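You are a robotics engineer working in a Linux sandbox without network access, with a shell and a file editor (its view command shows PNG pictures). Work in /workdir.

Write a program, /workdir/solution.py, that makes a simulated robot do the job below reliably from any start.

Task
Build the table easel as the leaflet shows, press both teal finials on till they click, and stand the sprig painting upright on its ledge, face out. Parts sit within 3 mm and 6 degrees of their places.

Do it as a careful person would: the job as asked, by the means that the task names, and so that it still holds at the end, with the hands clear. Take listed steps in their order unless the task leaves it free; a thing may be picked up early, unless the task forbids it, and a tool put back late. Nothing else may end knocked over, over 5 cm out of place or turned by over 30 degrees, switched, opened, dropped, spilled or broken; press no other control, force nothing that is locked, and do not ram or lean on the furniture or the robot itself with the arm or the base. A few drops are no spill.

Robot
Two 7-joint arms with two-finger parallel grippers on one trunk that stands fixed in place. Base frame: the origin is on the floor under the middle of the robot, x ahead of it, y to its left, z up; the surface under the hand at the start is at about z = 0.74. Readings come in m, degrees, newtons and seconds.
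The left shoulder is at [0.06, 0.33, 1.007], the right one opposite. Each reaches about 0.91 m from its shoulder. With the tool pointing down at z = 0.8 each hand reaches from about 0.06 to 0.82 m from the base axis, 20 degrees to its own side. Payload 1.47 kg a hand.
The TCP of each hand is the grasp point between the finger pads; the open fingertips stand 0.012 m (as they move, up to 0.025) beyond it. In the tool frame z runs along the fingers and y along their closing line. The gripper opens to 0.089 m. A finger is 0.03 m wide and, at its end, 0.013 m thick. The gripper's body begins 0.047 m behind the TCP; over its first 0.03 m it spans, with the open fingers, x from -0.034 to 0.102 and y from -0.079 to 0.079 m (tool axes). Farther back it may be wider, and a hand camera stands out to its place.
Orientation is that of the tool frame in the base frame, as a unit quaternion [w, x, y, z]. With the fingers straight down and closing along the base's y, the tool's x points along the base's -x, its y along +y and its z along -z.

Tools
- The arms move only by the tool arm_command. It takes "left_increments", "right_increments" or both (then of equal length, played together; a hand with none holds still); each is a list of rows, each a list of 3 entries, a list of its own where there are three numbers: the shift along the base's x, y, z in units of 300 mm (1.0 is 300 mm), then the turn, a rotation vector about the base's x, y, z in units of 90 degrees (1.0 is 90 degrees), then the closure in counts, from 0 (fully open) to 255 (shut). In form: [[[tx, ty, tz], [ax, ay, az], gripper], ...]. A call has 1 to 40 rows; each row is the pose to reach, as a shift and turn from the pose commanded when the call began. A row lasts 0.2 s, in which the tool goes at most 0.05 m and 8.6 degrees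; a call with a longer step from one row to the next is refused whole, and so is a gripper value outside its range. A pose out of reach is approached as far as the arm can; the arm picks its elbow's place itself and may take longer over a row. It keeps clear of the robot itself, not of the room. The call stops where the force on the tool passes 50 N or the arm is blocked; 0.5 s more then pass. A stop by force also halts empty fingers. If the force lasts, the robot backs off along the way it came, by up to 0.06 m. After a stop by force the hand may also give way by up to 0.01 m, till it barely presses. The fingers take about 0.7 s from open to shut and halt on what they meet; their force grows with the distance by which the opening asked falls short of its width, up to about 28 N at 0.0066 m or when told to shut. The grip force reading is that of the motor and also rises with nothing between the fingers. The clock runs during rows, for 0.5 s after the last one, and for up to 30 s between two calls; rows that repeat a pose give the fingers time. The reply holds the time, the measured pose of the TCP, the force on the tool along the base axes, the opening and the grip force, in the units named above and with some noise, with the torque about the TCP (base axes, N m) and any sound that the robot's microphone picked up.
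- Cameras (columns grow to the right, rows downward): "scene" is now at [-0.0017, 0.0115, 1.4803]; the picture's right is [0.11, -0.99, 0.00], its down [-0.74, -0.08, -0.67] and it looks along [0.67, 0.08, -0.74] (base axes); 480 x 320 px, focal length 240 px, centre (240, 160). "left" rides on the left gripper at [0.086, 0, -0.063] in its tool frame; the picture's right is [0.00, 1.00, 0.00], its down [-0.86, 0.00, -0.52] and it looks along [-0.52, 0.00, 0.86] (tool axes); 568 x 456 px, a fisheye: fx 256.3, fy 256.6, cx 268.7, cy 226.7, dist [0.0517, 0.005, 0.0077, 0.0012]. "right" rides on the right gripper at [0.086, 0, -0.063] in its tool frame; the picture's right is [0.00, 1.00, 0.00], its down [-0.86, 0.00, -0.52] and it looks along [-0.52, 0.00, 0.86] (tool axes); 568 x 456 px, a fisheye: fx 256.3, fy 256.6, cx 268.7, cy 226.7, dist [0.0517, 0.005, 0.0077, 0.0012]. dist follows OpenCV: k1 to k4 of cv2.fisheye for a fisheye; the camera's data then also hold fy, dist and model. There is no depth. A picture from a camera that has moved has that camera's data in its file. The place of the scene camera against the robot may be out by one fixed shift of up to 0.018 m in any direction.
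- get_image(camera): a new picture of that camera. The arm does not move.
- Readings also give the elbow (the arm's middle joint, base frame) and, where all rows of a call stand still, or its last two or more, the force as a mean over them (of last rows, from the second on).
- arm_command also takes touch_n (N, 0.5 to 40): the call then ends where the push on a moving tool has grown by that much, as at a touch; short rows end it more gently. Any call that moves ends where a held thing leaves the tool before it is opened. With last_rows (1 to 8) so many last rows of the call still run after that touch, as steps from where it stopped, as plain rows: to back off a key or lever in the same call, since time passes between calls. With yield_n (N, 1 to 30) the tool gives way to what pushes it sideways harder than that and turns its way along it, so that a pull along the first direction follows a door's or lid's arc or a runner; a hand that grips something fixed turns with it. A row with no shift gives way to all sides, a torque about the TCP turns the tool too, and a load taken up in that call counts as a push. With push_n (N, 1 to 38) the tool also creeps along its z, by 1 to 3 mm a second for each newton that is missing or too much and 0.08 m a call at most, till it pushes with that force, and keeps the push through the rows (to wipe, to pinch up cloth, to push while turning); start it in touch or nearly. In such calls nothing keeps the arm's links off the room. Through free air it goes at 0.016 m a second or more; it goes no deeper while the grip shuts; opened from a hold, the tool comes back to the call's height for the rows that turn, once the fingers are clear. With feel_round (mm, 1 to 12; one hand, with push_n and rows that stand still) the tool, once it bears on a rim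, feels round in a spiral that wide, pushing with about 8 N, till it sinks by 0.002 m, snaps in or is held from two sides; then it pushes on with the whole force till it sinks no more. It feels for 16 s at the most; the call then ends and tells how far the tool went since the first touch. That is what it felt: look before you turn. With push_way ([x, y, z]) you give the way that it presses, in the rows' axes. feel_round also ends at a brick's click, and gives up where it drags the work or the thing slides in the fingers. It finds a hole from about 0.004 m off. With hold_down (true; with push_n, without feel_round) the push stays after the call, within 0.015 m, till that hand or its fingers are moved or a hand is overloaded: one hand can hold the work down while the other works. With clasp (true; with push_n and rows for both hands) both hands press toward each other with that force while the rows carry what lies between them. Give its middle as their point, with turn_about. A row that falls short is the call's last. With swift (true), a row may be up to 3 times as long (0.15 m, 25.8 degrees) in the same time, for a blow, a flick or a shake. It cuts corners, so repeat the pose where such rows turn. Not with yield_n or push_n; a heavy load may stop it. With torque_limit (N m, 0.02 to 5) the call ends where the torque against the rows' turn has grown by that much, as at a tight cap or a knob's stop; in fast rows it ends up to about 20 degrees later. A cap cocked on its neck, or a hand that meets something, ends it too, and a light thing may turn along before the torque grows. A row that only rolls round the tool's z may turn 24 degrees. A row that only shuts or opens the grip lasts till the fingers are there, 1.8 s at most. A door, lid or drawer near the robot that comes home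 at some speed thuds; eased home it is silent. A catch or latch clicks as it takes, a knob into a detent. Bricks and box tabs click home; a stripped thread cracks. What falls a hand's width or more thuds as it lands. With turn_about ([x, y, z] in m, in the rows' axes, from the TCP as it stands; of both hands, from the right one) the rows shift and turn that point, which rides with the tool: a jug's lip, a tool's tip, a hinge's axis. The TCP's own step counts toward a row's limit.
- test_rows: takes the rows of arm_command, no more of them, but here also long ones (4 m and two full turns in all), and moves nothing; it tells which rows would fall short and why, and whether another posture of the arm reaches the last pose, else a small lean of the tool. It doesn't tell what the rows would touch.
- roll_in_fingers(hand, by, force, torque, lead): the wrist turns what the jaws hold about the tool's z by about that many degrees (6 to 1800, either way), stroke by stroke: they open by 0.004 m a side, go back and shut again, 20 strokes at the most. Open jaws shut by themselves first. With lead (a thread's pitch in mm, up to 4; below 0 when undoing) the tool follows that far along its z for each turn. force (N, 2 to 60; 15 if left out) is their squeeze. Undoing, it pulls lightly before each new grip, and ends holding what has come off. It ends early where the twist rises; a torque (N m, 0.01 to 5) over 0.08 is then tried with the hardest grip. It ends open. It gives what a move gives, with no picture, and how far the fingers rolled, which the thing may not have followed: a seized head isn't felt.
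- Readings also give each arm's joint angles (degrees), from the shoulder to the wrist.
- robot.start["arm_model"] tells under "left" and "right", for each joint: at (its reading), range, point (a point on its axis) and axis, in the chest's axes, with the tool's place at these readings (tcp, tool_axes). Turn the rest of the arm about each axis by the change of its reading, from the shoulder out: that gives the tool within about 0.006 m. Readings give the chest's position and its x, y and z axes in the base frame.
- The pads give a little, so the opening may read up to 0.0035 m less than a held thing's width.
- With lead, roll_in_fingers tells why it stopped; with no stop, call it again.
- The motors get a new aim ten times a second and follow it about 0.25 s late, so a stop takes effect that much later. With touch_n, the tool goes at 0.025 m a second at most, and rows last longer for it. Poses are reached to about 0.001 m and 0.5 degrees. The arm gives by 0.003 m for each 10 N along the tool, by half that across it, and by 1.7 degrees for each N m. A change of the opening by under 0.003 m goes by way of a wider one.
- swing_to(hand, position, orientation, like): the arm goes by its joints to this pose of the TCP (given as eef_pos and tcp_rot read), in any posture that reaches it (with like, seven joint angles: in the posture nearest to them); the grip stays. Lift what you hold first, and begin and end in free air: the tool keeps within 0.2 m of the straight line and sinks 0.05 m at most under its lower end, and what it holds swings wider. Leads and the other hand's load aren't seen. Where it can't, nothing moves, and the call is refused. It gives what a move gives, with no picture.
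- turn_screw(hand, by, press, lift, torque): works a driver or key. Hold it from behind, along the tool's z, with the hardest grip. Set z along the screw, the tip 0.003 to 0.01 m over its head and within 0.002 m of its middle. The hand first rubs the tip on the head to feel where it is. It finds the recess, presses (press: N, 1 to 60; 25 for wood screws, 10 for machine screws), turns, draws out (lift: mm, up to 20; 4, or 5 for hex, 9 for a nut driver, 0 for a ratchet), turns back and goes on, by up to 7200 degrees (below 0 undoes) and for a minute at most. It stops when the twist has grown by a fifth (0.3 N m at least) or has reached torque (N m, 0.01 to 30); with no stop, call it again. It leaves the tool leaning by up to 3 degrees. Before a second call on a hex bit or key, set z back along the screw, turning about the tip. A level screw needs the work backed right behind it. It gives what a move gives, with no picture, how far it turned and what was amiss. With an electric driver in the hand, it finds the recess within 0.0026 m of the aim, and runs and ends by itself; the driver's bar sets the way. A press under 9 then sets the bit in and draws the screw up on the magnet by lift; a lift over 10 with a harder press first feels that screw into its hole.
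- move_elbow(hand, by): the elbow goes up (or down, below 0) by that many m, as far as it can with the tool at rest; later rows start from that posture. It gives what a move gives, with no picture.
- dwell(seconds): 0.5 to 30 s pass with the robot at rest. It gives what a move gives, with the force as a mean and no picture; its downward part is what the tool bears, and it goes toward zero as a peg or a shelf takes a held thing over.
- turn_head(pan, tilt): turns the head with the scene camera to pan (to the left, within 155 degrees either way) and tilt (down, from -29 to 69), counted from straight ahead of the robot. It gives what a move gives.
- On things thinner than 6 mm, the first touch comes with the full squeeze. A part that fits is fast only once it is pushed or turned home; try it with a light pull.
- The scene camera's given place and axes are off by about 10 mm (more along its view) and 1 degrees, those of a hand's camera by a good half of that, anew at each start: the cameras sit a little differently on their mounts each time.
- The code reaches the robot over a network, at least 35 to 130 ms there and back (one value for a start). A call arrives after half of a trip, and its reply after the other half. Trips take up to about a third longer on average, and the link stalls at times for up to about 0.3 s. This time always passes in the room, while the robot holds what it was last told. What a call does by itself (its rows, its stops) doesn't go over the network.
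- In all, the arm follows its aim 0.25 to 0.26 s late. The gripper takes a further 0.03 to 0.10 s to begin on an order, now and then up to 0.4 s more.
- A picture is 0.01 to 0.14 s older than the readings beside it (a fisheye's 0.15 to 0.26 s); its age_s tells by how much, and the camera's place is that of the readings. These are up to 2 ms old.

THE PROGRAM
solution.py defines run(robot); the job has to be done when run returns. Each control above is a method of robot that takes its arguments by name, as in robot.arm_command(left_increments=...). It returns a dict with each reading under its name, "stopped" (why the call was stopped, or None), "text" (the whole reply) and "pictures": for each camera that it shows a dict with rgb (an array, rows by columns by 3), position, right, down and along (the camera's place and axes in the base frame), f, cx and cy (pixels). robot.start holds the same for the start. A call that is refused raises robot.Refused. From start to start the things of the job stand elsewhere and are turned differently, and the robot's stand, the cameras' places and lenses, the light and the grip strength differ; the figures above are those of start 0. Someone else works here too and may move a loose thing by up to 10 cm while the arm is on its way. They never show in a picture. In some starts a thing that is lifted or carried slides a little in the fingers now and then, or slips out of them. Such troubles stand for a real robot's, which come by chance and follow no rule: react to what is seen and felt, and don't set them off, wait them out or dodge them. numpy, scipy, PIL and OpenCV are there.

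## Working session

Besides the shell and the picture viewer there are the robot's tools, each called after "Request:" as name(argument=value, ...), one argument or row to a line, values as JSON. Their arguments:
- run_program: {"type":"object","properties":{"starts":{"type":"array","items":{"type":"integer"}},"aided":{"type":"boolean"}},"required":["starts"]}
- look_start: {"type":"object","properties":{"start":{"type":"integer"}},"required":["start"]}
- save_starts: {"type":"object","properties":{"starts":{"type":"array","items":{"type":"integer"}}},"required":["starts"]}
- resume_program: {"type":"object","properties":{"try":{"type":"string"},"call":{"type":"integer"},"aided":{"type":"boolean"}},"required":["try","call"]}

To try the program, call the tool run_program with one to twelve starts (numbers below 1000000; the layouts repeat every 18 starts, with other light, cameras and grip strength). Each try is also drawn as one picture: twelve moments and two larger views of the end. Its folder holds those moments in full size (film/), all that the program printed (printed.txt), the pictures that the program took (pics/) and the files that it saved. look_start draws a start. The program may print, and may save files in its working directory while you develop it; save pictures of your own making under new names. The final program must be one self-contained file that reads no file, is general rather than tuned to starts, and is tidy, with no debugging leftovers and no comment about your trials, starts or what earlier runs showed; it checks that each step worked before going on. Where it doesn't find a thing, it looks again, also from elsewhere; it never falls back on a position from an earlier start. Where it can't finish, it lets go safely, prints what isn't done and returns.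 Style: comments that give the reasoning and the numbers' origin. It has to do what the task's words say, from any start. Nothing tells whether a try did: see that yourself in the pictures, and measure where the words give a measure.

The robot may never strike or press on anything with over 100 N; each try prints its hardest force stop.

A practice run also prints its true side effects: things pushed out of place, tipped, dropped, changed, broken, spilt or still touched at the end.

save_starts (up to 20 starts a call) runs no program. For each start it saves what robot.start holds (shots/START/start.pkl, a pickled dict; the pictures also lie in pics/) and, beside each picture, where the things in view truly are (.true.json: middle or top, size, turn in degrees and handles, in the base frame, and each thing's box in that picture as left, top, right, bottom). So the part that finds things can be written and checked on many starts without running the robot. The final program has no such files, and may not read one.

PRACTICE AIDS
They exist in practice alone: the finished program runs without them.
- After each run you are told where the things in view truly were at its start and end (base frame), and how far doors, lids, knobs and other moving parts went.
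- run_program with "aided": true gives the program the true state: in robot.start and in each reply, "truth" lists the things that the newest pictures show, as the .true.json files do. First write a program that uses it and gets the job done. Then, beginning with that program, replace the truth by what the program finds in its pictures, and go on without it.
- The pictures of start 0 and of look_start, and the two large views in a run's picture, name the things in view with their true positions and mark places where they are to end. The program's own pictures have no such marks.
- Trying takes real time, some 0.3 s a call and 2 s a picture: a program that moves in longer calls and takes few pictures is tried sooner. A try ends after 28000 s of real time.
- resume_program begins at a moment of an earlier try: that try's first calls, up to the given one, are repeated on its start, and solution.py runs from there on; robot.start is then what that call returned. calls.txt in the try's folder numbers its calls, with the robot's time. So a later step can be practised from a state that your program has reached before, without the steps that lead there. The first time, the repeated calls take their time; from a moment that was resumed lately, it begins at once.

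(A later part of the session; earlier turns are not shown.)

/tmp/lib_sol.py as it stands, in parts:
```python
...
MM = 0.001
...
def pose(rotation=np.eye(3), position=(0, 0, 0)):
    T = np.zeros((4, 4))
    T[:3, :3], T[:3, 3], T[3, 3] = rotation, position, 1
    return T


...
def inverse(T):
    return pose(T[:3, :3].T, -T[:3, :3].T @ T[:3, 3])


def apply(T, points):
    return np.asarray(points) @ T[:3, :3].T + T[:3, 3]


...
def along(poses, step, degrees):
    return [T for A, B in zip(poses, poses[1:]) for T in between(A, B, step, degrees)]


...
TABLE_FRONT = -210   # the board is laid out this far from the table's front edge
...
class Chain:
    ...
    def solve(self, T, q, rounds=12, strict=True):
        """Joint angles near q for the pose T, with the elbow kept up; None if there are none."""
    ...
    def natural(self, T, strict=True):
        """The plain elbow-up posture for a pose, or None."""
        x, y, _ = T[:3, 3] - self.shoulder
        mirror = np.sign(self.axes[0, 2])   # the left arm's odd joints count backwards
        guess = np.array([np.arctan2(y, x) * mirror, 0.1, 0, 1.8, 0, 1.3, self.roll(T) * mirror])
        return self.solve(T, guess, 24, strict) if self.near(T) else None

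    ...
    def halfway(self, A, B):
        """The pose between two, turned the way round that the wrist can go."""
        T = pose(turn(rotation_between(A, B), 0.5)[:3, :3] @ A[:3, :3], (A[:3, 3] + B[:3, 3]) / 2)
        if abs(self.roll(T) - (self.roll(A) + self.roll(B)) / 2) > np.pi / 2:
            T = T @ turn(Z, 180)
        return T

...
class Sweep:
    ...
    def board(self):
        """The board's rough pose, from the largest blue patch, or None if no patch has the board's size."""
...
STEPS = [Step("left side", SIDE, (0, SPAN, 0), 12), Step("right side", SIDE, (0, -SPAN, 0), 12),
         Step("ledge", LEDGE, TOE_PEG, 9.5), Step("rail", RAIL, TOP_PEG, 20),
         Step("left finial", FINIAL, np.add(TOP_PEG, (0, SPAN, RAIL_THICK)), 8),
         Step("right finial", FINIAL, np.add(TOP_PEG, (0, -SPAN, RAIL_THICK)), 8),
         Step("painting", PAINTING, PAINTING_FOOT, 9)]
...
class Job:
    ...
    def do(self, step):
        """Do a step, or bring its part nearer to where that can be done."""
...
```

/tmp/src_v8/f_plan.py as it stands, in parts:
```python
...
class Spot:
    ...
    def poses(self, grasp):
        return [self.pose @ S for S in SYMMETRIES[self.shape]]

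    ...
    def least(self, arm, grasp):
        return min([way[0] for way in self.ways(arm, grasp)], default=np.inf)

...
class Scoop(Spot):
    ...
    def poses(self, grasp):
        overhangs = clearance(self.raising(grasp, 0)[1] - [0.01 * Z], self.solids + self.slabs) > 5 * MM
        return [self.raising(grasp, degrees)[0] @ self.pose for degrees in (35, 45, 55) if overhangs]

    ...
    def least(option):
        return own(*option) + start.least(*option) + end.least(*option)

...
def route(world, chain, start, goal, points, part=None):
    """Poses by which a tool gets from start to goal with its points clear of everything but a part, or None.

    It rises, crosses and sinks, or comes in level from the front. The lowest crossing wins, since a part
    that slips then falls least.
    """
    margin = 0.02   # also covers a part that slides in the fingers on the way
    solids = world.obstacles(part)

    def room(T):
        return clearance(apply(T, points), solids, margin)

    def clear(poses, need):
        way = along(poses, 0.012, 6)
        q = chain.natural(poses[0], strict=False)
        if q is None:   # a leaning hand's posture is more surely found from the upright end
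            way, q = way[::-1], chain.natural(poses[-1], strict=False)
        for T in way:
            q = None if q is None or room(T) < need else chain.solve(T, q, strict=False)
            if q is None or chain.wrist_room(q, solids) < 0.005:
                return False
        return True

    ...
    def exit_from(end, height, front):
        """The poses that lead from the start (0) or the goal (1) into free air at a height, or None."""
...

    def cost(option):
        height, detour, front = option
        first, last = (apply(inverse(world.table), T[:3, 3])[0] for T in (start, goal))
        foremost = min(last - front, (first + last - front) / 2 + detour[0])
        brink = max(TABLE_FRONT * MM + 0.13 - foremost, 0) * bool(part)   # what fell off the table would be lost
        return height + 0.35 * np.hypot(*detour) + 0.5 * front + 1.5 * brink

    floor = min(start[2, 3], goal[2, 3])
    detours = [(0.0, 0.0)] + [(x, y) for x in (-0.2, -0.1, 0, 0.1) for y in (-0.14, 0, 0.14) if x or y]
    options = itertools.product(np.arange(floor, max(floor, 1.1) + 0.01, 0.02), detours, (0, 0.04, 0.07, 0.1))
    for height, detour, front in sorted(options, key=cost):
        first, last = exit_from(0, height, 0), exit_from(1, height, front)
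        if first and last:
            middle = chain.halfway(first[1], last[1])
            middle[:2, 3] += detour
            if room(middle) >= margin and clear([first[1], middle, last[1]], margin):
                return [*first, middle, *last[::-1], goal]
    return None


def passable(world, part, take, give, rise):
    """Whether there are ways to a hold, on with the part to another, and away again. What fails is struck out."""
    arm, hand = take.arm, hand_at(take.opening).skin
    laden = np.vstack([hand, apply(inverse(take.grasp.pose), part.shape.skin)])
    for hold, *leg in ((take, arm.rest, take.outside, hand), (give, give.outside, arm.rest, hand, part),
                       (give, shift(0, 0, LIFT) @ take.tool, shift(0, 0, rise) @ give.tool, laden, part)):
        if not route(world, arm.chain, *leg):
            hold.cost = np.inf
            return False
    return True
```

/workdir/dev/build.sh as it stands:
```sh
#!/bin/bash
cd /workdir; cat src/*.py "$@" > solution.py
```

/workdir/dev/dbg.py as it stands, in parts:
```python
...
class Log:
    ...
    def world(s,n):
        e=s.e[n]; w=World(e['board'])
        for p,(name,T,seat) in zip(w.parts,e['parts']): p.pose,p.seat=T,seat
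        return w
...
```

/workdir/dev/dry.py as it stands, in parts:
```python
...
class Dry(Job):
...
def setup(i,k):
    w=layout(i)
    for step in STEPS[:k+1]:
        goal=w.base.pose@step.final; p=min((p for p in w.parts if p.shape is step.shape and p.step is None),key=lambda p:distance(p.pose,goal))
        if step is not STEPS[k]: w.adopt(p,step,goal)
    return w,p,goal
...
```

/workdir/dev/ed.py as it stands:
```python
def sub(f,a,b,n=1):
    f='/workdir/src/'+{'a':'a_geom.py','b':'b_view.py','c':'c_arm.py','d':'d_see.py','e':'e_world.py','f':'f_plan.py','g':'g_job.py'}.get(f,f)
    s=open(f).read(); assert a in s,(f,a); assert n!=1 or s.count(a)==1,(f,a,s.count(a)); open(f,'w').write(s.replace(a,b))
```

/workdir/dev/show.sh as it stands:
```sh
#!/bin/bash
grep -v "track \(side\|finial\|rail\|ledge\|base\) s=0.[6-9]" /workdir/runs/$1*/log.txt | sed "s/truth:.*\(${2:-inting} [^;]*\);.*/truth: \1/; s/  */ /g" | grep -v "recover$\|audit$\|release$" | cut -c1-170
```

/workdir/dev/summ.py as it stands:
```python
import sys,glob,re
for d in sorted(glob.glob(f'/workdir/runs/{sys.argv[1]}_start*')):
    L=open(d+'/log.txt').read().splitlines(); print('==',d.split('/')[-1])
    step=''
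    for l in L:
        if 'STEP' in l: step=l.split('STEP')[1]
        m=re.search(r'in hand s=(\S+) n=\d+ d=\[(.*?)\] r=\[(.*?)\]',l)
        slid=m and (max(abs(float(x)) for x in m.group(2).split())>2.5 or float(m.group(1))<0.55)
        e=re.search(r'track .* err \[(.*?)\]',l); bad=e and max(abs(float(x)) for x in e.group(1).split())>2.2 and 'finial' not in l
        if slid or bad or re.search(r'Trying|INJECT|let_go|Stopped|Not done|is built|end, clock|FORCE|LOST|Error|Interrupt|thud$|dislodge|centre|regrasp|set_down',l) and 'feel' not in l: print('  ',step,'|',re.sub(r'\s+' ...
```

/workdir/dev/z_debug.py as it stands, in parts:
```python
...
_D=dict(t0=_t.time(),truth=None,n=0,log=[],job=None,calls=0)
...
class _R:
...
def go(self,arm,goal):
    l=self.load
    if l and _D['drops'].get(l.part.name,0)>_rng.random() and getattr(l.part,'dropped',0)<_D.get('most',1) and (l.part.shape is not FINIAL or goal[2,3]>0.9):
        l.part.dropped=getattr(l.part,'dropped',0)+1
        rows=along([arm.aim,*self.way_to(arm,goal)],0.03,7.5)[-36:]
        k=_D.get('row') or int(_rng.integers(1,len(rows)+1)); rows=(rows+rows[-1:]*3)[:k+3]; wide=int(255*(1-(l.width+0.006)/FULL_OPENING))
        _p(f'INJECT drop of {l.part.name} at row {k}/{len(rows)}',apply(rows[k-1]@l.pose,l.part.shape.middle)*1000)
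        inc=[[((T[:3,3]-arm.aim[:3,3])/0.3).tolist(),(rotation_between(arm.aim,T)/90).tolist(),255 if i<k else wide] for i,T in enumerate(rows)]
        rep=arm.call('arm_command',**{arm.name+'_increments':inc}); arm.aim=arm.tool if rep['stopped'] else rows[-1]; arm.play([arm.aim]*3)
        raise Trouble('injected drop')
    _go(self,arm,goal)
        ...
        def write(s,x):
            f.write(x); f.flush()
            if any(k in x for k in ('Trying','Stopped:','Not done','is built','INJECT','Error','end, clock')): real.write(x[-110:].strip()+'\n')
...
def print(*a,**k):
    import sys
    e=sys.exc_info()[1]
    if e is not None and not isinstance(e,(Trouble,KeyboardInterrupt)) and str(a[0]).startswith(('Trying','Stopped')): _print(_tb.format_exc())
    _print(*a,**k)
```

```bash
cd /workdir; cat dev/data.py | head -20; cat > /tmp/r1.py <<'EOF'
import sys; sys.path.insert(0,'/workdir/dev')
from dry import *
k=int(sys.argv[1])
for i in range(18):
    w,p,goal=setup(i,k); j=Dry(w); t0=time.time()
    f=j.way_to; rec=[]
    def way(arm,g,f=f):
        r=f(arm,g)
        if j.load: rec.append([arm.aim]+r)
        return r
    j.way_to=way
    try: j.do(STEPS[k])
    except Trouble as t: print(t)
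    for r in rec:
        pts=[]
        for T in r:
            q=np.round((T[:3,3]-w.base.pose[:3,3])*1000).astype(int).tolist()
            if not pts or q!=pts[-1]: pts.append(q)
        print(i,j.log,j.busy.name,pts,f'{time.time()-t0:.1f}s')
EOF
cd dev; python3 /tmp/r1.py 2
```

```text
import sys,pickle,glob,time,os
sys.path.insert(0,'/workdir')
import numpy as np
np.set_printoptions(precision=2,suppress=True,linewidth=170)
src=''.join(open(f).read() for f in sorted(glob.glob('/workdir/src/*.py')))
open(f'/tmp/lib_sol{os.getpid()}','w').write(src); os.replace(f'/tmp/lib_sol{os.getpid()}','/tmp/lib_sol.py'); sys.path.insert(0,'/tmp')
from lib_sol import *
LOGS=sorted(glob.glob('/workdir/runs/01[56]*/log.pkl'))
def views(f,cam,tag=None,mount=None):
    return [View(e['pic'],e['tool'],e['opening'] or FULL_OPENING,mount) for e in pickle.load(open(f,'rb')) if e['cam']==cam and tag in (None,e['tag'])]
def truth(f):
    out={}
    for e in pickle.load(open(f,'rb')):
        for t in e['truth'] or []:
            out[(t['name'],round(t['centre'][0],2),round(t['centre'][1],2))]=t
    return list(out.values())
def true_poses(f):
    out=[]
    for t in truth(f):
        c=np.array(t['centre']); n=t['name']
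0 ['pick0', 'put0'] left [[131, 300, 39], [131, 300, 219], [49, 150, 219], [-32, 0, 219], [-32, 0, 81]] 5.3s
1 ['pick0', 'put0'] left [[148, 202, 39], [148, 202, 219], [58, 101, 219], [-32, 0, 219], [-32, 0, 81]] 4.0s
2 ['pick0', 'put0'] left [[86, 314, 39], [86, 314, 219], [27, 157, 219], [-32, 0, 219], [-32, 0, 81]] 5.0s
3 ['pick0', 'put0'] left [[5, 370, 39], [5, 370, 219], [-13, 185, 219], [-32, 0, 219], [-32, 0, 81]] 5.1s
4 ['pick0', 'put0'] left [[-120, 323, 39], [-111, 302, 63], [-102, 0, 87], [-32, 0, 87]] 5.2s
5 ['pick0', 'put0'] left [[-74, 278, 39], [-88, 279, 60], [-102, 0, 81], [-32, 0, 81]] 3.1s
6 ['pick0', 'put0'] left [[168, 85, 39], [168, 85, 219], [68, 42, 219], [-32, 0, 219], [-32, 0, 81]] 3.4s
7 ['pick0', 'put0'] left [[37, 367, 39], [37, 367, 219], [2, 184, 219], [-32, 0, 219], [-32, 0, 81]] 5.7s
8 ['pick0', 'put0'] left [[13, 293, 39], [13, 293, 219], [-9, 146, 219], [-32, 0, 219], [-32, 0, 81]] 3.9s
9 ['pick0', 'put0'] left [[-1, 373, 39], [-1, 373, 199], [-17, 186, 199], [-32, 0, 199], [-32, 0, 81]] 4.4s
10 ['pick0', 'put0'] left [[171, 224, 39], [171, 224, 219], [70, 112, 219], [-32, 0, 219], [-32, 0, 81]] 5.7s
11 ['pick0', 'put0'] left [[138, 345, 39], [138, 345, 219], [53, 172, 219], [-32, 0, 219], [-32, 0, 81]] 8.1s
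12 ['pick0', 'put0'] left [[189, 313, 39], [189, 313, 219], [78, 156, 219], [-32, 0, 219], [-32, 0, 81]] 6.6s
13 ['pick0', 'put0'] left [[105, 225, 39], [105, 225, 219], [36, 112, 219], [-32, 0, 219], [-32, 0, 81]] 4.1s
14 ['pick0', 'put0'] left [[144, 285, 39], [144, 285, 219], [56, 142, 219], [-32, 0, 219], [-32, 0, 81]] 6.6s
15 ['pick0', 'put0'] left [[161, 291, 39], [161, 291, 219], [64, 145, 219], [-32, 0, 219], [-32, 0, 81]] 9.6s
16 ['pick0', 'put0'] left [[59, 350, 39], [59, 350, 219], [14, 175, 219], [-32, 0, 219], [-32, 0, 81]] 6.1s
17 ['pick0', 'put0'] left [[91, 295, 39], [91, 295, 219], [30, 147, 219], [-32, 0, 219], [-32, 0, 81]] 6.1s
```

```bash
cd /workdir; cat > /tmp/e2.py <<'EOF'
import sys; sys.path.insert(0,'/workdir/dev')
from ed import sub
s=open('/workdir/src/f_plan.py').read()
a=s.index('    def cost(option):\n        height, detour, front = option'); b=s.index('def passable')
new='''    def cost(option):
        height, leave, detour, front = option
        if not part:
            return height + 0.35 * np.hypot(*detour) + 0.5 * front
        first, last = start[:3, 3], goal[:3, 3] - front * world.board[:3, 0]
        corners = np.array([first, first, (first + last) / 2 + (*detour, 0), last, last, goal[:3, 3]])
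        corners[1:4, 2] = np.maximum(corners[1:4, 2], (leave, height, height))
        legs = np.diff(corners, axis=0)
        x, _, fall = apply(table, corners[:-1] + np.multiply.outer((0.1, 0.3, 0.5, 0.7, 0.9), legs)).T
        # A fallen part tumbles on by up to 60 mm and a third of its fall; off the table it would be lost for good.
        beyond = np.maximum(TABLE_FRONT * MM + 0.06 + fall / 3 - x, 0)
        return np.linalg.norm(legs, axis=1) @ (0.1 + fall + 40 * beyond).mean(1)

    floor, table = min(start[2, 3], goal[2, 3]), inverse(world.table)
    detours = [(0.0, 0.0)] + [(x, y) for x in (-0.2, -0.1, 0, 0.1) for y in (-0.14, 0, 0.14) if x or y]
    slants = start[2, 3] + np.array([0, 0.04] * bool(part))   # heights from which a load may climb on its way
    options = [(height, leave, detour, front) for height in np.arange(floor, max(floor, 1.1) + 0.01, 0.02)
               for leave in (height, *slants[slants < height - 0.03]) for detour in detours
               for front in (0, 0.04, 0.07, 0.1)]
    for height, leave, detour, front in sorted(options, key=cost):
        first, last = exit_from(0, leave, 0), exit_from(1, height, front)
        if first and last:
            middle = chain.halfway(first[1], last[1])
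            middle[:3, 3] += (*detour, max(height - middle[2, 3], 0))
            if room(middle) >= margin and clear([first[1], middle, last[1]], margin):
                return [*first, middle, *last[::-1], goal]
    return None


'''
open('/workdir/src/f_plan.py','w').write(s[:a]+new+s[b:])
sub('f','''    It rises, crosses and sinks, or comes in level from the front. The lowest crossing wins, since a part
    that slips then falls least.
''','''    It rises, crosses and sinks, or comes in level from the front. An empty hand takes the lowest crossing,
    a laden one the way on which a slip would do the least harm.
''')
sub('f','''        way = along(poses, 0.012, 6)
        q = chain.natural(poses[0], strict=False)
''','''        way = along(poses, 0.012, 6)
        if any(room(T) < need for T in way[::3] + way[1::3] + way[2::3]):
            return False
        q = chain.natural(poses[0], strict=False)
''')
sub('f','''            q = None if q is None or room(T) < need else chain.solve(T, q, strict=False)''','''            q = None if q is None else chain.solve(T, q, strict=False)''')
EOF
python3 /tmp/e2.py; cd dev; (python3 /tmp/r1.py 2 > /tmp/r2.txt; python3 /tmp/r1.py 3 > /tmp/r3.txt;  python3 /tmp/r1.py 0 > /tmp/r0.txt) & (python3 /tmp/r1.py 4 > /tmp/r4.txt; python3 /tmp/r1.py 6 > /tmp/r6.txt); wait; cat /tmp/r2.txt /tmp/r3.txt; head -4 /tmp/r0.txt; head -24 /tmp/r4.txt; head -8 /tmp/r6.txt
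```

```text
0 ['pick0', 'put0'] left [[131, 300, 39], [49, 150, 219], [-32, 0, 219], [-32, 0, 81]] 4.1s
1 ['pick0', 'put0'] left [[148, 202, 39], [58, 101, 219], [-32, 0, 219], [-32, 0, 81]] 3.0s
2 ['pick0', 'put0'] left [[86, 314, 39], [27, 157, 219], [-32, 0, 219], [-32, 0, 81]] 3.3s
3 ['pick0', 'put0'] left [[5, 370, 39], [87, 45, 219], [-32, 0, 219], [-32, 0, 81]] 2.7s
4 ['pick0', 'put0'] left [[-120, 323, 39], [24, 162, 239], [-32, 0, 239], [-32, 0, 87]] 2.5s
5 ['pick0', 'put0'] left [[-74, 278, 39], [47, 139, 219], [-32, 0, 219], [-32, 0, 81]] 2.1s
6 ['pick0', 'put0'] left [[168, 85, 39], [168, 85, 79], [168, 42, 219], [-32, 0, 219], [-32, 0, 81]] 3.0s
7 ['pick0', 'put0'] left [[37, 367, 39], [102, 184, 219], [-32, 0, 219], [-32, 0, 81]] 3.0s
8 ['pick0', 'put0'] left [[13, 293, 39], [91, 146, 219], [-32, 0, 219], [-32, 0, 81]] 3.0s
9 ['pick0', 'put0'] left [[-1, 373, 39], [-1, 373, 79], [-17, 46, 219], [-32, 0, 219], [-32, 0, 81]] 2.8s
10 ['pick0', 'put0'] left [[171, 224, 39], [169, 112, 219], [-32, 0, 219], [-32, 0, 81]] 3.4s
11 ['pick0', 'put0'] left [[138, 345, 39], [53, 172, 219], [-32, 0, 219], [-32, 0, 81]] 3.7s
12 ['pick0', 'put0'] left [[189, 313, 39], [78, 156, 219], [-32, 0, 219], [-32, 0, 81]] 3.3s
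13 ['pick0', 'put0'] left [[105, 225, 39], [136, 112, 219], [-32, 0, 219], [-32, 0, 81]] 2.8s
14 ['pick0', 'put0'] left [[144, 285, 39], [56, 142, 219], [-32, 0, 219], [-32, 0, 81]] 3.2s
15 ['pick0', 'put0'] left [[161, 291, 39], [64, 145, 219], [-32, 0, 219], [-32, 0, 81]] 3.6s
16 ['pick0', 'put0'] left [[59, 350, 39], [114, 35, 219], [-32, 0, 219], [-32, 0, 81]] 3.2s
17 ['pick0', 'put0'] left [[91, 295, 39], [30, 147, 219], [-32, 0, 219], [-32, 0, 81]] 3.2s
0 ['pick12', 'put12'] right [[130, -136, 42], [127, -144, 81], [76, -73, 222], [24, -2, 222]] 1.6s
1 ['pick0', 'put0'] left [[168, 68, 40], [168, 68, 80], [96, 34, 220], [24, 0, 220]] 1.2s
2 ['pick0', 'put0'] left [[114, -158, 40], [114, -158, 120], [69, -67, 240], [24, 24, 240], [24, 24, 220]] 1.8s
3 ['pick0', 'put0'] left [[199, 311, 40], [111, 156, 220], [24, 0, 220]] 1.8s
4 ['pick0', 'put0'] left [[196, 242, 40], [196, 242, 80], [10, 121, 220], [24, 0, 220]] 1.4s
5 ['pick0', 'put0'] right [[139, -51, 40], [139, -51, 80], [82, -26, 220], [24, 0, 220]] 1.2s
6 ['pick0', 'put0'] right [[-134, 64, 34], [-75, 32, 154], [-16, 0, 220], [24, 0, 220]] 2.5s
7 ['pick0', 'put0'] left [[-80, -137, 40], [-80, -137, 80], [72, -185, 220], [24, 48, 220]] 1.7s
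8 ['pick0', 'put0'] right [[-68, -130, 40], [-68, -130, 80], [78, -229, 220], [24, -48, 220]] 1.9s
9 ['pick0', 'put0'] left [[172, 13, 40], [172, 13, 80], [98, 30, 220], [24, 48, 220]] 1.4s
10 ['pick0', 'put0'] left [[137, -27, 40], [119, -18, 220], [72, -9, 220], [24, 0, 220]] 1.5s
11 ['pick0', 'put0'] left [[154, 54, 40], [154, 54, 80], [89, 27, 240], [24, 0, 240], [24, 0, 220]] 1.5s
12 ['pick0', 'put0'] right [[136, -62, 40], [136, -62, 220], [80, -31, 220], [24, 0, 220]] 1.3s
13 ['pick0', 'put0'] right [[37, -241, 40], [37, -241, 80], [30, -96, 220], [24, 48, 220]] 1.9s
14 ['pick0', 'put0'] left [[166, 137, 40], [95, 68, 220], [24, 0, 220]] 1.3s
15 ['pick0', 'put0'] right [[116, -108, 40], [116, -108, 220], [70, -54, 220], [24, 0, 220]] 1.8s
16 ['pick0', 'put0'] left [[146, 32, 40], [128, 41, 220], [76, 20, 220], [24, 0, 220]] 2.0s
17 ['pick12', 'put12'] left [[176, 46, 42], [174, 54, 81], [99, 52, 222], [24, 50, 222]] 1.2s
0 ['pick0', 'put0'] left [[24, 190, 166], [24, 190, 206], [24, 116, 189], [24, 42, 172]] 0.7s
1 ['pick0', 'put0'] left [[23, 190, 166], [23, 190, 206], [24, 116, 189], [24, 42, 172]] 0.4s
2 ['pick0', 'put0'] left [[24, 190, 166], [24, 190, 206], [24, 116, 189], [24, 42, 172]] 0.4s
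3 ['pick0', 'put0'] left [[23, 190, 166], [23, 190, 206], [24, 116, 189], [24, 42, 172]] 0.5s
0 ['pick0', 'put0'] left [[-93, -38, 42], [-93, -38, 82], [-34, 2, 222], [24, 42, 223]] 3.5s
1 ['pick0', 'put0'] left [[-61, 128, 42], [-18, 225, 202], [24, 42, 223]] 2.5s
2 ['pick0', 'put0'] left [[71, 127, 42], [71, 127, 222], [48, 85, 222], [24, 42, 223]] 1.8s
3 ['pick0', 'put0'] right [[-13, 112, 42], [-13, 112, 222], [6, 77, 222], [24, 42, 223]] 4.5s
4 ['pick0', 'put0'] left [[65, 262, 42], [45, 152, 222], [24, 42, 223]] 2.3s
5 ['pick0', 'put0'] right [[98, -213, 42], [98, -213, 162], [161, -85, 192], [24, 42, 223]] 3.1s
6 ['pick0', 'put0'] left [[97, -155, 42], [160, -57, 202], [24, 42, 223]] 3.1s
7 ['pick0', 'put0'] left [[137, 89, 42], [137, 89, 82], [81, 66, 222], [24, 42, 223]] 1.5s
8 ['pick0', 'put0'] right [[-114, 4, 39], [-114, 4, 119], [-65, 23, 172], [-16, 42, 225], [24, 42, 225]] 3.2s
9 ['pick0', 'put0'] right [[-129, 70, 36], [-73, 56, 176], [-16, 42, 223], [24, 42, 223]] 3.5s
10 ['pick0', 'put0'] right [[-90, 34, 42], [-90, 34, 82], [-33, 38, 222], [24, 42, 223]] 6.0s
11 ['pick0', 'put0'] left [[-22, 238, 42], [-22, 238, 82], [1, 140, 222], [24, 42, 223]] 1.3s
12 ['pick0', 'put0'] left [[58, 313, 42], [41, 178, 202], [24, 42, 223]] 1.2s
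13 ['pick12', 'put12'] left [[96, -11, 45], [96, -11, 225], [60, 15, 225], [24, 41, 225]] 4.3s
14 ['pick0', 'put0'] left [[30, 230, 42], [30, 230, 82], [27, 136, 222], [24, 42, 223]] 4.2s
15 ['pick0', 'put0'] left [[120, 170, 42], [72, 106, 222], [24, 42, 223]] 1.3s
16 ['pick0', 'put0'] left [[-56, -116, 42], [-56, -116, 82], [-16, -177, 222], [24, 42, 223]] 2.6s
17 ['pick0', 'put0'] left [[-114, 51, 39], [-114, 51, 139], [-65, 46, 182], [-16, 42, 225], [24, 42, 225]] 2.2s
0 ['pick0', 'put6'] right [[135, -280, 125], [135, -280, 165], [-56, -140, 190], [-47, 0, 214], [-42, 0, 174]] 1.6s
1 ['pick0', 'put6'] right [[135, -280, 125], [135, -280, 165], [-56, -140, 190], [-47, 0, 214], [-42, 0, 174]] 1.4s
2 ['pick0', 'put6'] right [[135, -280, 125], [135, -280, 165], [-56, -140, 190], [-47, 0, 214], [-42, 0, 174]] 1.5s
3 ['pick0', 'put6'] right [[135, -280, 125], [135, -280, 165], [-56, -140, 190], [-47, 0, 214], [-42, 0, 174]] 1.3s
4 ['pick0', 'put6'] right [[135, -280, 125], [135, -280, 165], [-56, -140, 190], [-47, 0, 214], [-42, 0, 174]] 1.4s
5 ['pick0', 'put6'] right [[135, -280, 125], [135, -280, 165], [-56, -140, 190], [-47, 0, 214], [-42, 0, 174]] 1.4s
6 ['pick0', 'put6'] right [[135, -280, 125], [135, -280, 165], [-56, -140, 190], [-47, 0, 214], [-42, 0, 174]] 1.4s
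7 ['pick0', 'put6'] right [[135, -280, 125], [135, -280, 165], [-56, -140, 190], [-47, 0, 214], [-42, 0, 174]] 1.5s
```

```bash
cd /workdir; python3 - <<'EOF'
import sys; sys.path.insert(0,'/workdir/dev')
from ed import sub
sub('f','for T in way[::3] + way[1::3] + way[2::3]):','for T in way):')
EOF
python3 dev/summ.py 049 | cut -c1-170
```

```text
== 049_start72
    |  side LOST 
    ledge | [822s c121 p43] track ledge in hand s=0.66 n=238 d=[-0.1 -0.1 6.5] r=[-0.6 0. 0.1] err [ 0.5 -0.5 -0.9] yaw -0.6
    left finial | Trying again: the finial does not lie as it was seen before.
    painting | The easel is built and the painting stands on it.
    painting | [1264s c227 p74] end, clock 664.0
== 049_start73
    right side | [546s c87 p29] track side in hand s=0.84 n=93 d=[ 1.9 0.3 -2.5] r=[ 0.1 -0.4 0. ] err [ 1.5 -0.1 2.6] yaw -0.0
    ledge | Trying again: the part slipped out.
    left finial | [958s c166 p53] track finial in hand s=0.91 n=55 d=[ 2. 0.1 -3. ] r=[-0. -1.2 0. ] err [ 0.1 -1.3 1.2] yaw 31.7
    right finial | [1063s c183 p58] track finial in hand s=0.84 n=55 d=[ 1.5 0.2 -3.3] r=[-0. -1.4 0. ] err [-0.6 -0.9 0.7] yaw 55.5
    painting | Trying again: the part slipped out.
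    painting | [1239s c222 p71] regrasp
    painting | [1241s c222 p71] dislodge
    painting | Trying again: the painting had to be pushed.
    painting | [1406s c250 p80] regrasp
    painting | [1407s c250 p80] dislodge
    painting | Trying again: the painting had to be pushed.
    painting | [1574s c275 p89] regrasp
    painting | [1575s c275 p89] dislodge
    painting | Trying again: the painting had to be pushed.
    painting | [1702s c305 p98] regrasp
    painting | [1748s c319 p100] set_down
    painting | [1757s c321 p101] track painting in hand s=0.64 n=56 d=[-1.8 -0.3 -0.5] r=[ 0.1 -0.2 -0. ] err [-5. 4.1 7.7] yaw -0.6
    painting | [1762s c323 p102] track painting in hand s=0.66 n=55 d=[-1.7 -0.3 -0.4] r=[ 0.1 -0.1 -0. ] err [-5.1 4.1 7.5] yaw -0.6
    painting | [1819s c343 p108] regrasp
    painting | [1845s c351 p110] set_down
    painting | [1912s c374 p118] regrasp
    painting | [1935s c383 p120] set_down
    painting | [1943s c385 p121] track painting in hand s=0.95 n=16 d=[-0.7 0.4 5.9] r=[-0.1 -0. 0.5] err [ 0.5 0.1 -4.1] yaw -0.6
    painting | [1948s c387 p122] track painting in hand s=0.95 n=16 d=[-0. 0. -0.] r=[-0. 0. 0.] err [ 1. 0. -4.5] yaw -0.1
    painting | The easel is built and the painting stands on it.
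    painting | [2080s c430 p134] end, clock 1318.9
== 049_start74
    left finial | [703s c127 p37] track finial in hand s=0.92 n=54 d=[ 1.1 0.3 -3.5] r=[-0.3 -0.8 0. ] err [-0.3 -0.9 0.5] yaw 60.6
    painting | The easel is built and the painting stands on it.
    painting | [969s c187 p52] end, clock 476.0
== 049_start75
    painting | The easel is built and the painting stands on it.
    painting | [959s c188 p52] end, clock 474.9
== 049_start76
    rail | [594s c106 p32] track rail in hand s=0.81 n=112 d=[0. 0.3 3.4] r=[-0.2 0. 0.1] err [ 0.5 0.1 -0.4] yaw 0.0
    painting | [846s c169 p48] track painting in hand s=0.86 n=74 d=[0.1 0.2 4.2] r=[-0.2 -0. -0.1] err [ 0.4 -0.5 -1.1] yaw 0.2
    painting | The easel is built and the painting stands on it.
    painting | [937s c188 p53] end, clock 459.2
== 049_start77
    left side | [342s c48 p17] track side in hand s=0.88 n=119 d=[0.5 0.2 4.2] r=[ 0. 1.2 -0.1] err [ 0.7 -0.1 -0.3] yaw 0.1
    ledge | [496s c86 p26] heard: thud
    ledge | Trying again: the part slipped out.
    ledge |  ledge LOST
    ledge |  ledge LOST
    ledge |  ledge LOST
    ledge |  ledge LOST
    ledge |  ledge LOST
    ledge |  ledge LOST
    ledge |  ledge LOST
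    ledge | Trying again: the ledge cannot be found.
    ledge |  ledge LOST
    ledge |  ledge LOST
    ledge | Stopped: the ledge cannot be found.
    ledge | Not done: ledge, rail, left finial, right finial, painting.
    ledge | [1772s c304 p125] end, clock 1044.3
== 049_start78
    right side | [385s c67 p22] track side in hand s=0.88 n=115 d=[ 0.3 0.4 14.2] r=[ 0.1 -0. -0. ] err [ 0.6 -0.2 -0.4] yaw 0.0
    left finial | [698s c127 p37] track finial in hand s=0.91 n=54 d=[ 2.5 -0. -3.1] r=[ 0.1 -1.7 -0. ] err [ 0.5 -0.8 1. ] yaw -81.5
    painting | [907s c175 p50] track painting in hand s=0.84 n=67 d=[ 1.8 -0. -2.6] r=[0.1 1. 0.4] err [0.1 1.4 1.1] yaw -0.8
    painting | The easel is built and the painting stands on it.
    painting | [1014s c196 p55] end, clock 498.3
== 049_start79
    ledge | Trying again: the part slipped out.
    ledge | [648s c102 p34] regrasp
    ledge | [684s c111 p36] set_down
    rail | [942s c165 p53] track rail in hand s=0.93 n=95 d=[-0.2 0. 2.6] r=[-0.1 -2.9 -0. ] err [-0.1 0.5 -0.1] yaw 0.0
    painting | The easel is built and the painting stands on it.
    painting | [1244s c251 p73] end, clock 654.7
== 049_start80
    ledge | [601s c92 p28] track ledge in hand s=0.54 n=232 d=[-0.1 0. -0.1] r=[-0.2 0.1 0.1] err [ 0.1 -0.1 -0.3] yaw -0.3
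    left finial | Trying again: the finial is gone.
    painting | [1126s c202 p58] track side s=0.73 n=174 d=[ 0.2 0.5 -2.5] r=[ 0.3 -0.1 -0. ] err [-0.3 0.4 -3. ] yaw 0.3
    painting | The easel is built and the painting stands on it.
    painting | [1133s c204 p58] end, clock 538.9
== 049_start81
    right side | [412s c69 p22] track side in hand s=0.77 n=129 d=[-0.3 -0. 4. ] r=[-0. 1.2 0. ] err [ 0.5 -0.1 -1.7] yaw 0.1
    ledge | Trying again: the part slipped out.
    rail | Trying again: the part slipped out.
    rail | [920s c163 p52] track rail in hand s=0.92 n=99 d=[0.4 0.6 4.6] r=[-0.3 -4.5 0.1] err [-0.9 -0.9 -1.6] yaw -0.0
    painting | The easel is built and the painting stands on it.
    painting | [1223s c246 p72] end, clock 658.2
== 049_start82
    ledge | [637s c104 p31] track ledge in hand s=0.67 n=225 d=[-0.2 0.3 6.6] r=[-1. -0.2 0.1] err [-0.9 -0.2 -1. ] yaw 0.0
    rail | Trying again: the part slipped out.
    left finial | [968s c167 p50] track finial in hand s=0.88 n=55 d=[ 1.4 -0. -3.2] r=[ 0.1 -1.4 -0. ] err [-0.3 -0.4 0.5] yaw -36.7
    painting | The easel is built and the painting stands on it.
    painting | [1216s c237 p68] end, clock 582.6
== 049_start83
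    painting | The easel is built and the painting stands on it.
    painting | [987s c185 p52] end, clock 475.8
```

```bash
cd /workdir; sed -i 's/wide=int(255\*(1-(l.width+0.006)\/FULL_OPENING))/wide=max(0,int(255*(1-(l.width+(0.02 if l.part.shape is SIDE else 0.006))\/FULL_OPENING)))/' dev/z_debug.py; grep -c "0.02 if l.part" dev/z_debug.py; cat > /tmp/cfg.py <<'EOF'
_D['cap']=2500
_D['drops']=dict(side=0.2,ledge=0.7,rail=0.4,finial=0.2,painting=0.2)
EOF
dev/build.sh dev/z_debug.py /tmp/cfg.py; awk 'length>120{print FILENAME": "FNR}' src/*.py
```

```text
1
```

Request:
run_program(
  starts=[94,95,86,87,88,89],
  aided=true,
)

```text
start 94: the program ran to its end; ended at 1040 s after 321 calls; force stops 0; side effects: te ledge on the floor; picture: runs/050_start94/film.png
truly, at the start (base frame, m): easel side middle [0.431, 0.14, 0.841], turned -90.0 degrees; easel side middle [0.432, -0.24, 0.841], turned -90.0 degrees; easel ledge middle [0.312, 0.273, 0.75], turned 89.0 degrees; easel top rail middle [0.628, 0.192, 0.752], turned 97.0 degrees; sprig painting middle [0.567, -0.33, 0.801], turned -90.0 degrees; teal finial middle [0.497, 0.212, 0.757], turned -106.0 degrees; teal finial middle [0.352, -0.385, 0.757], turned 23.0 degrees; easel base middle [0.432, -0.05, 0.755], turned -90.0 degrees; blue project board middle [0.492, -0.05, 0.754], turned -90.0 degrees; table easel leaflet middle [0.767, -0.057, 0.873], turned -90.0 degrees
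truly, at the end (base frame, m): easel side middle [0.431, -0.008, 0.843], turned -90.0 degrees; easel side middle [0.431, -0.092, 0.843], turned -90.0 degrees; easel ledge middle [0.338, -0.22, 0.01], turned -114.0 degrees; easel top rail middle [0.628, 0.192, 0.752], turned 97.0 degrees; sprig painting middle [0.567, -0.33, 0.801], turned -90.0 degrees; teal finial middle [0.497, 0.212, 0.757], turned -106.0 degrees; teal finial middle [0.352, -0.385, 0.757], turned 23.0 degrees
INJECT drop of ledge at row 26/29
Trying again: injected drop.
Trying again: the ledge cannot be found.
Stopped: the ledge cannot be found.
Not done: ledge, rail, left finial, right finial, painting.
end, clock

start 95: the program ran to its end; ended at 904 s after 329 calls; force stops 0; side effects: none; picture: runs/050_start95/film.png
truly, at the start (base frame, m): easel side middle [0.531, 0.19, 0.841], turned -90.0 degrees; easel side middle [0.532, -0.19, 0.841], turned -90.0 degrees; easel ledge middle [0.458, 0.278, 0.756], turned 26.0 degrees; easel top rail middle [0.671, -0.051, 0.752], turned 36.0 degrees; sprig painting middle [0.667, -0.28, 0.801], turned -90.0 degrees; teal finial middle [0.735, 0.24, 0.757], turned 11.0 degrees; teal finial middle [0.63, -0.213, 0.757], turned 28.0 degrees; red t-shirt middle [0.562, -0.75, 0.742]
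truly, at the end (base frame, m): easel side middle [0.531, 0.042, 0.843], turned -90.0 degrees; easel side middle [0.531, -0.042, 0.843], turned -90.0 degrees; easel ledge middle [0.499, 0.001, 0.796], turned -90.0 degrees; easel top rail middle [0.555, 0.0, 0.92], turned 90.0 degrees; sprig painting middle [0.517, 0.0, 0.848], turned -90.0 degrees; teal finial middle [0.556, 0.042, 0.938], turned -90.0 degrees; teal finial middle [0.556, -0.042, 0.938], turned -4.0 degrees
Trying again: the side does not lie as it was seen before.
Trying again: the side does not lie as it was seen before.
INJECT drop of ledge at row 4/7
Trying again: injected drop.
Trying again: the part slipped out.
Trying again: the finial is gone.
INJECT drop of finial at row 20/23
Trying again: injected drop.
The easel is built and the painting stands on it.
end, clock

start 86: the program ran to its end; ended at 900 s after 337 calls; force stops 0; side effects: none; picture: runs/050_start86/film.png
truly, at the start (base frame, m): easel side middle [0.581, 0.19, 0.841], turned -90.0 degrees; easel side middle [0.582, -0.19, 0.841], turned -90.0 degrees; easel ledge middle [0.726, 0.285, 0.756], turned -9.0 degrees; easel top rail middle [0.748, 0.137, 0.752], turned 77.0 degrees; sprig painting middle [0.717, -0.28, 0.801], turned -90.0 degrees; teal finial middle [0.612, 0.23, 0.757], turned -22.0 degrees; teal finial middle [0.45, -0.3, 0.751], turned -33.0 degrees; easel base middle [0.582, 0.0, 0.755], turned -90.0 degrees
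truly, at the end (base frame, m): easel side middle [0.582, 0.042, 0.843], turned -90.0 degrees; easel side middle [0.582, -0.041, 0.843], turned -90.0 degrees; easel ledge middle [0.549, 0.0, 0.796], turned -90.0 degrees; easel top rail middle [0.607, 0.0, 0.92], turned 90.0 degrees; sprig painting middle [0.568, -0.001, 0.848], turned -90.0 degrees; teal finial middle [0.607, 0.042, 0.938], turned -10.0 degrees; teal finial middle [0.607, -0.041, 0.938], turned 30.0 degrees
INJECT drop of ledge at row 22/25
Trying again: injected drop.
INJECT drop of finial at row 8/11
Trying again: injected drop.
INJECT drop of finial at row 6/9
Trying again: injected drop.
The easel is built and the painting stands on it.
end, clock

start 87: the program ran to its end; ended at 572 s after 210 calls; force stops 0; side effects: none; picture: runs/050_start87/film.png
truly, at the start (base frame, m): easel side middle [0.481, 0.34, 0.841], turned -90.0 degrees; easel side middle [0.482, -0.04, 0.841], turned -90.0 degrees; easel ledge middle [0.643, 0.441, 0.756], turned 118.0 degrees; easel top rail middle [0.598, 0.042, 0.752], turned 89.0 degrees; sprig painting middle [0.617, -0.13, 0.801], turned -90.0 degrees; teal finial middle [0.602, 0.32, 0.757], turned 96.0 degrees; teal finial middle [0.417, 0.026, 0.757], turned 68.0 degrees; easel base middle [0.482, 0.15, 0.755], turned -90.0 degrees; blue project board middle [0.542, 0.15, 0.754], turned -90.0 degrees; table easel leaflet middle [0.812, 0.15, 0.873], turned -90.0 degrees
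truly, at the end (base frame, m): easel side middle [0.481, 0.192, 0.843], turned -90.0 degrees; easel side middle [0.481, 0.109, 0.843], turned -90.0 degrees; easel ledge middle [0.449, 0.15, 0.796], turned -90.0 degrees; easel top rail middle [0.505, 0.151, 0.92], turned 90.0 degrees; sprig painting middle [0.467, 0.151, 0.848], turned -90.0 degrees; teal finial middle [0.505, 0.192, 0.938], turned 7.0 degrees; teal finial middle [0.506, 0.109, 0.938], turned 58.0 degrees; red t-shirt middle [0.512, -0.6, 0.742]
INJECT drop of finial at row 1/4
Trying again: injected drop.
The easel is built and the painting stands on it.
end, clock

start 88: the program ran to its end; ended at 902 s after 321 calls; force stops 0; side effects: none; picture: runs/050_start88/film.png
truly, at the start (base frame, m): easel side middle [0.531, 0.19, 0.841], turned -90.0 degrees; easel side middle [0.532, -0.19, 0.841], turned -90.0 degrees; easel ledge middle [0.591, 0.35, 0.756], turned -45.0 degrees; easel top rail middle [0.678, 0.032, 0.752], turned 74.0 degrees; sprig painting middle [0.667, -0.28, 0.801], turned -90.0 degrees; teal finial middle [0.473, 0.347, 0.757], turned 107.0 degrees; teal finial middle [0.476, -0.116, 0.757], turned -62.0 degrees; easel base middle [0.532, 0.0, 0.755], turned -90.0 degrees; blue project board middle [0.592, 0.0, 0.754], turned -90.0 degrees
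truly, at the end (base frame, m): easel side middle [0.532, 0.042, 0.843], turned -90.0 degrees; easel side middle [0.532, -0.042, 0.843], turned -90.0 degrees; easel ledge middle [0.499, 0.0, 0.796], turned -90.0 degrees; easel top rail middle [0.557, 0.0, 0.92], turned 90.0 degrees; sprig painting middle [0.518, 0.002, 0.848], turned -90.0 degrees; teal finial middle [0.556, 0.042, 0.938], turned 10.0 degrees; teal finial middle [0.556, -0.042, 0.938], turned 147.0 degrees
Trying again: the part slipped out.
INJECT drop of ledge at row 24/27
Trying again: injected drop.
INJECT drop of rail at row 10/13
Trying again: injected drop.
INJECT drop of finial at row 2/5
Trying again: injected drop.
The easel is built and the painting stands on it.
end, clock

start 89: the program ran to its end; ended at 710 s after 246 calls; force stops 0; side effects: none; picture: runs/050_start89/film.png
truly, at the start (base frame, m): easel side middle [0.532, 0.34, 0.841], turned -90.0 degrees; easel side middle [0.532, -0.04, 0.841], turned -90.0 degrees; easel ledge middle [0.623, 0.445, 0.756], turned 117.0 degrees; easel top rail middle [0.72, 0.148, 0.752], turned 104.0 degrees; sprig painting middle [0.667, -0.13, 0.801], turned -90.0 degrees; teal finial middle [0.418, 0.201, 0.751], turned 124.0 degrees; teal finial middle [0.589, -0.107, 0.757], turned 2.0 degrees; easel base middle [0.532, 0.15, 0.755], turned -90.0 degrees; blue project board middle [0.592, 0.15, 0.754], turned -90.0 degrees; red t-shirt middle [0.562, -0.6, 0.742]
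truly, at the end (base frame, m): easel side middle [0.531, 0.192, 0.843], turned -90.0 degrees; easel side middle [0.531, 0.108, 0.843], turned -90.0 degrees; easel ledge middle [0.5, 0.15, 0.796], turned -90.0 degrees; easel top rail middle [0.556, 0.15, 0.92], turned 90.0 degrees; sprig painting middle [0.518, 0.15, 0.848], turned -90.0 degrees; teal finial middle [0.556, 0.108, 0.938], turned 16.0 degrees; teal finial middle [0.556, 0.192, 0.938], turned 51.0 degrees; red t-shirt middle [0.562, -0.6, 0.742]
Trying again: the rail is gone.
INJECT drop of rail at row 13/16
Trying again: injected drop.
Trying again: the finial does not lie as it was seen before.
INJECT drop of finial at row 6/9
Trying again: injected drop.
The easel is built and the painting stands on it.
end, clock
```

```bash
cd /workdir; python3 dev/summ.py 050 | grep -v "LOST" | cut -c1-170; grep -A8 "INJECT drop of ledge" runs/050_*/log.txt | grep "INJECT\|truth" | sed "s/truth:.*\( ledge [^;]*\);.*/truth: \1/" | cut -c1-150; dev/show.sh 050_start95 | sed -n 1,30p
```

```text
== 050_start86
    ledge | [362s c90 p26] INJECT drop of ledge at row 22/25 [549.8 0.5 826.6]
    ledge | Trying again: injected drop.
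    left finial | [595s c160 p46] INJECT drop of finial at row 8/11 [608.1 147.4 939.6]
    left finial | [598s c161 p46] heard: thud
    left finial | Trying again: injected drop.
    left finial | [692s c181 p54] regrasp
    left finial | [727s c189 p56] set_down
    left finial | [759s c198 p58] regrasp
    left finial | [785s c205 p60] set_down
    left finial | [808s c215 p62] regrasp
    left finial | [835s c223 p64] set_down
    right finial | [946s c264 p74] INJECT drop of finial at row 6/9 [ 538. -250.9 826.8]
    right finial | Trying again: injected drop.
    painting | The easel is built and the painting stands on it.
    painting | [1166s c337 p96] end, clock 900.3
== 050_start87
    right finial | [614s c136 p41] INJECT drop of finial at row 1/4 [417.2 25.3 786.5]
    right finial | Trying again: injected drop.
    painting | The easel is built and the painting stands on it.
    painting | [880s c210 p62] end, clock 571.7
== 050_start88
    right side | Trying again: the part slipped out.
    ledge | [535s c122 p36] INJECT drop of ledge at row 24/27 [500.3 0.6 854.9]
    ledge | Trying again: injected drop.
    rail | [649s c152 p46] INJECT drop of rail at row 10/13 [608.3 21.1 960.8]
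    rail | Trying again: injected drop.
    left finial | [837s c205 p61] INJECT drop of finial at row 2/5 [555.8 105.3 966.7]
    left finial | [839s c206 p61] heard: thud
    left finial | Trying again: injected drop.
    left finial | [923s c226 p69] regrasp
    left finial | [963s c234 p71] set_down
    left finial | [1020s c257 p76] track finial in hand s=0.91 n=53 d=[ 1.5 0.2 -2.7] r=[-0.1 -1.6 0. ] err [ 0.4 -1.2 -0.1] yaw -9.4
    right finial | [1076s c276 p81] track finial in hand s=0.87 n=53 d=[ 2. 0.3 -2.9] r=[-0.2 -1.5 0. ] err [-0.3 -0.5 -0.5] yaw 32.8
    painting | The easel is built and the painting stands on it.
    painting | [1203s c321 p93] end, clock 902.2
== 050_start89
    rail | Trying again: the rail is gone.
    rail | [515s c113 p37] INJECT drop of rail at row 13/16 [555.1 150.2 960.9]
    rail | Trying again: injected drop.
    left finial | Trying again: the finial does not lie as it was seen before.
    right finial | [747s c174 p58] INJECT drop of finial at row 6/9 [429.5 181.6 891.5]
    right finial | [751s c175 p58] heard: thud
    right finial | Trying again: injected drop.
    painting | The easel is built and the painting stands on it.
    painting | [997s c246 p79] end, clock 709.8
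== 050_start94
    ledge | [398s c101 p30] INJECT drop of ledge at row 26/29 [399.7 -49.6 978.7]
    ledge | [405s c102 p30] heard: thud, thud, thud, thud
    ledge | Trying again: injected drop.
    ledge | Trying again: the ledge cannot be found.
    ledge | Stopped: the ledge cannot be found.
    ledge | Not done: ledge, rail, left finial, right finial, painting.
    ledge | [1465s c321 p129] end, clock 1040.0
== 050_start95
    left side | [302s c40 p15] track side s=0.73 n=164 d=[ 5.3 -0.4 -0. ] r=[-0. 0. -0.6] err [ 5.8 -0.5 -0.2] yaw -0.5
    left side | Trying again: the side does not lie as it was seen before.
    left side | [309s c42 p16] track side s=0.66 n=174 d=[ 0.1 0.2 -0. ] r=[-0. -0. 0.1] err [ 5.9 -0.3 -0.2] yaw -0.4
    left side | Trying again: the side does not lie as it was seen before.
    left side | [364s c65 p22] track side s=0.78 n=195 d=[ 1.3 -0.2 5.1] r=[-0. 0.8 -0.3] err [ 1.5 -0.2 3.8] yaw -0.3
    right side | [418s c86 p28] track side in hand s=0.77 n=114 d=[ 0.3 0.1 14.6] r=[-0.1 -0.2 0.1] err [ 0.8 -0. 1.1] yaw 0.3
    ledge | [474s c106 p32] INJECT drop of ledge at row 4/7 [484.6 247.2 825.7]
    ledge | Trying again: injected drop.
    ledge | [562s c131 p40] regrasp
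    ledge | [593s c139 p42] set_down
    ledge | Trying again: the part slipped out.
    left finial | Trying again: the finial is gone.
    left finial | [851s c212 p63] INJECT drop of finial at row 20/23 [576.9 124.8 967.5]
    left finial | [856s c213 p63] heard: thud
    left finial | Trying again: injected drop.
    painting | The easel is built and the painting stands on it.
    painting | [1186s c329 p94] end, clock 904.2
runs/050_start86/log.txt:[362s c90 p26] INJECT drop of ledge at row 22/25 [549.8   0.5 826.6]
runs/050_start86/log.txt-[405s c103 p29]    truth:  ledge [447. -24. 750.] y-88 t0
runs/050_start88/log.txt:[535s c122 p36] INJECT drop of ledge at row 24/27 [500.3   0.6 854.9]
runs/050_start88/log.txt-[572s c133 p39]    truth:  ledge [499.   1. 796.] y-89 t0
runs/050_start94/log.txt:[398s c101 p30] INJECT drop of ledge at row 26/29 [399.7 -49.6 978.7]
runs/050_start95/log.txt:[474s c106 p32] INJECT drop of ledge at row 4/7 [484.6 247.2 825.7]
runs/050_start95/log.txt-[512s c119 p35]    truth:  ledge [492. 242. 756.] y11 t0
[60s c21 p7] calibrated 0.84
[121s c36 p14] calibrated 0.91
[277s c36 p14] search 
 base [532. 0.1 763.2] tilt 0 err [ 0. 0.1 -0.8] yaw 0.0 
 side [531.4 190. 761.8] tilt 0 err [ 0.5 -0.1 -0.2] yaw 0.1 
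 side [ 531.8 -189.9 762.5] tilt 0 err [-0.1 0.1 0.5] yaw -0.2 
 painting [ 666.8 -279.9 749.6] tilt 0 err [-0.2 -0.1 -0.4] yaw 0.4 
 rail [671.2 -50.8 745.2] tilt 0 err [ 0.2 0.2 -0.8] yaw 0.3 
 ledge [456.8 280.9 745.2] tilt 0 err [ 0.4 -0.2 -0.3] yaw -0.1 
 finial [735.2 240.3 745.2] tilt 0 err [ 0.2 0.3 -0.3] yaw -70.7 
 finial [ 630.2 -213. 745.2] tilt 0 err [ 0.2 -0. -0.3] yaw -5.8
[277s c36 p14] STEP left side
[278s c36 p14] pick side left at [555.6 189.9 900. ] lean 0 roll -16 grasp [ 24. 0. 138.2] open 30 cost 0.0
Trying again: the side does not lie as it was seen before.
[302s c40 p15] STEP left side
[304s c40 p15] pick side left at [560.9 189.3 900. ] lean 0 roll -15 grasp [ 24. 0. 138.2] open 30 cost 0.0
Trying again: the side does not lie as it was seen before.
[317s c46 p17] STEP left side
[317s c46 p17] pick side left at [554.8 190.3 900. ] lean 0 roll -16 grasp [ 24. 0. 138.2] open 30 cost 0.0
[332s c52 p19] gripped w=12.1 dq=[-17. 1. 18. -0. -5. 0. 3.]
[342s c55 p20] track side in hand s=0.85 n=165 d=[0.7 0.2 0.1] r=[ 0. 0.6 -0.3] err [-0.6 -0.4 -0.4] yaw 0.4
[348s c57 p21] track side in hand s=0.84 n=165 d=[0.7 0.2 0.1] r=[-0. 0.6 -0.2] err [ 0. -0.4 -0.3] yaw -0.2
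[358s c62 p21] feel 5N -> True short by [-0.1 -0.8 10.6] F=[-0.1 1. 0.5] 
[387s c72 p25] truth: inting [ 667. -280. 801.] y-90 t90
[387s c72 p25] STEP right side
[387s c72 p25] pick side right at [ 555.9 -190. 900.7] lean 0 roll 16 grasp [ 24. 0. 138.2] open 30 cost 0.0
[409s c83 p27] gripped w=12.0 dq=[-17. 1. 18. -0. -5. 0. 3.]
[418s c86 p28] track side in hand s=0.77 n=114 d=[ 0.3 0.1 14.6] r=[-0.1 -0.2 0.1] err [ 0.8 -0. 1.1] yaw 0.3
[424s c88 p29] track side in hand s=0.80 n=116 d=[-0. 0. -0.] r=[-0. -0. 0.] err [0.2 0.2 0.7] yaw -0.2
[433s c93 p29] feel 5N -> True short by [ 1.5 0.2 10.8] F=[ 0.4 -0.8 0.4] 
```

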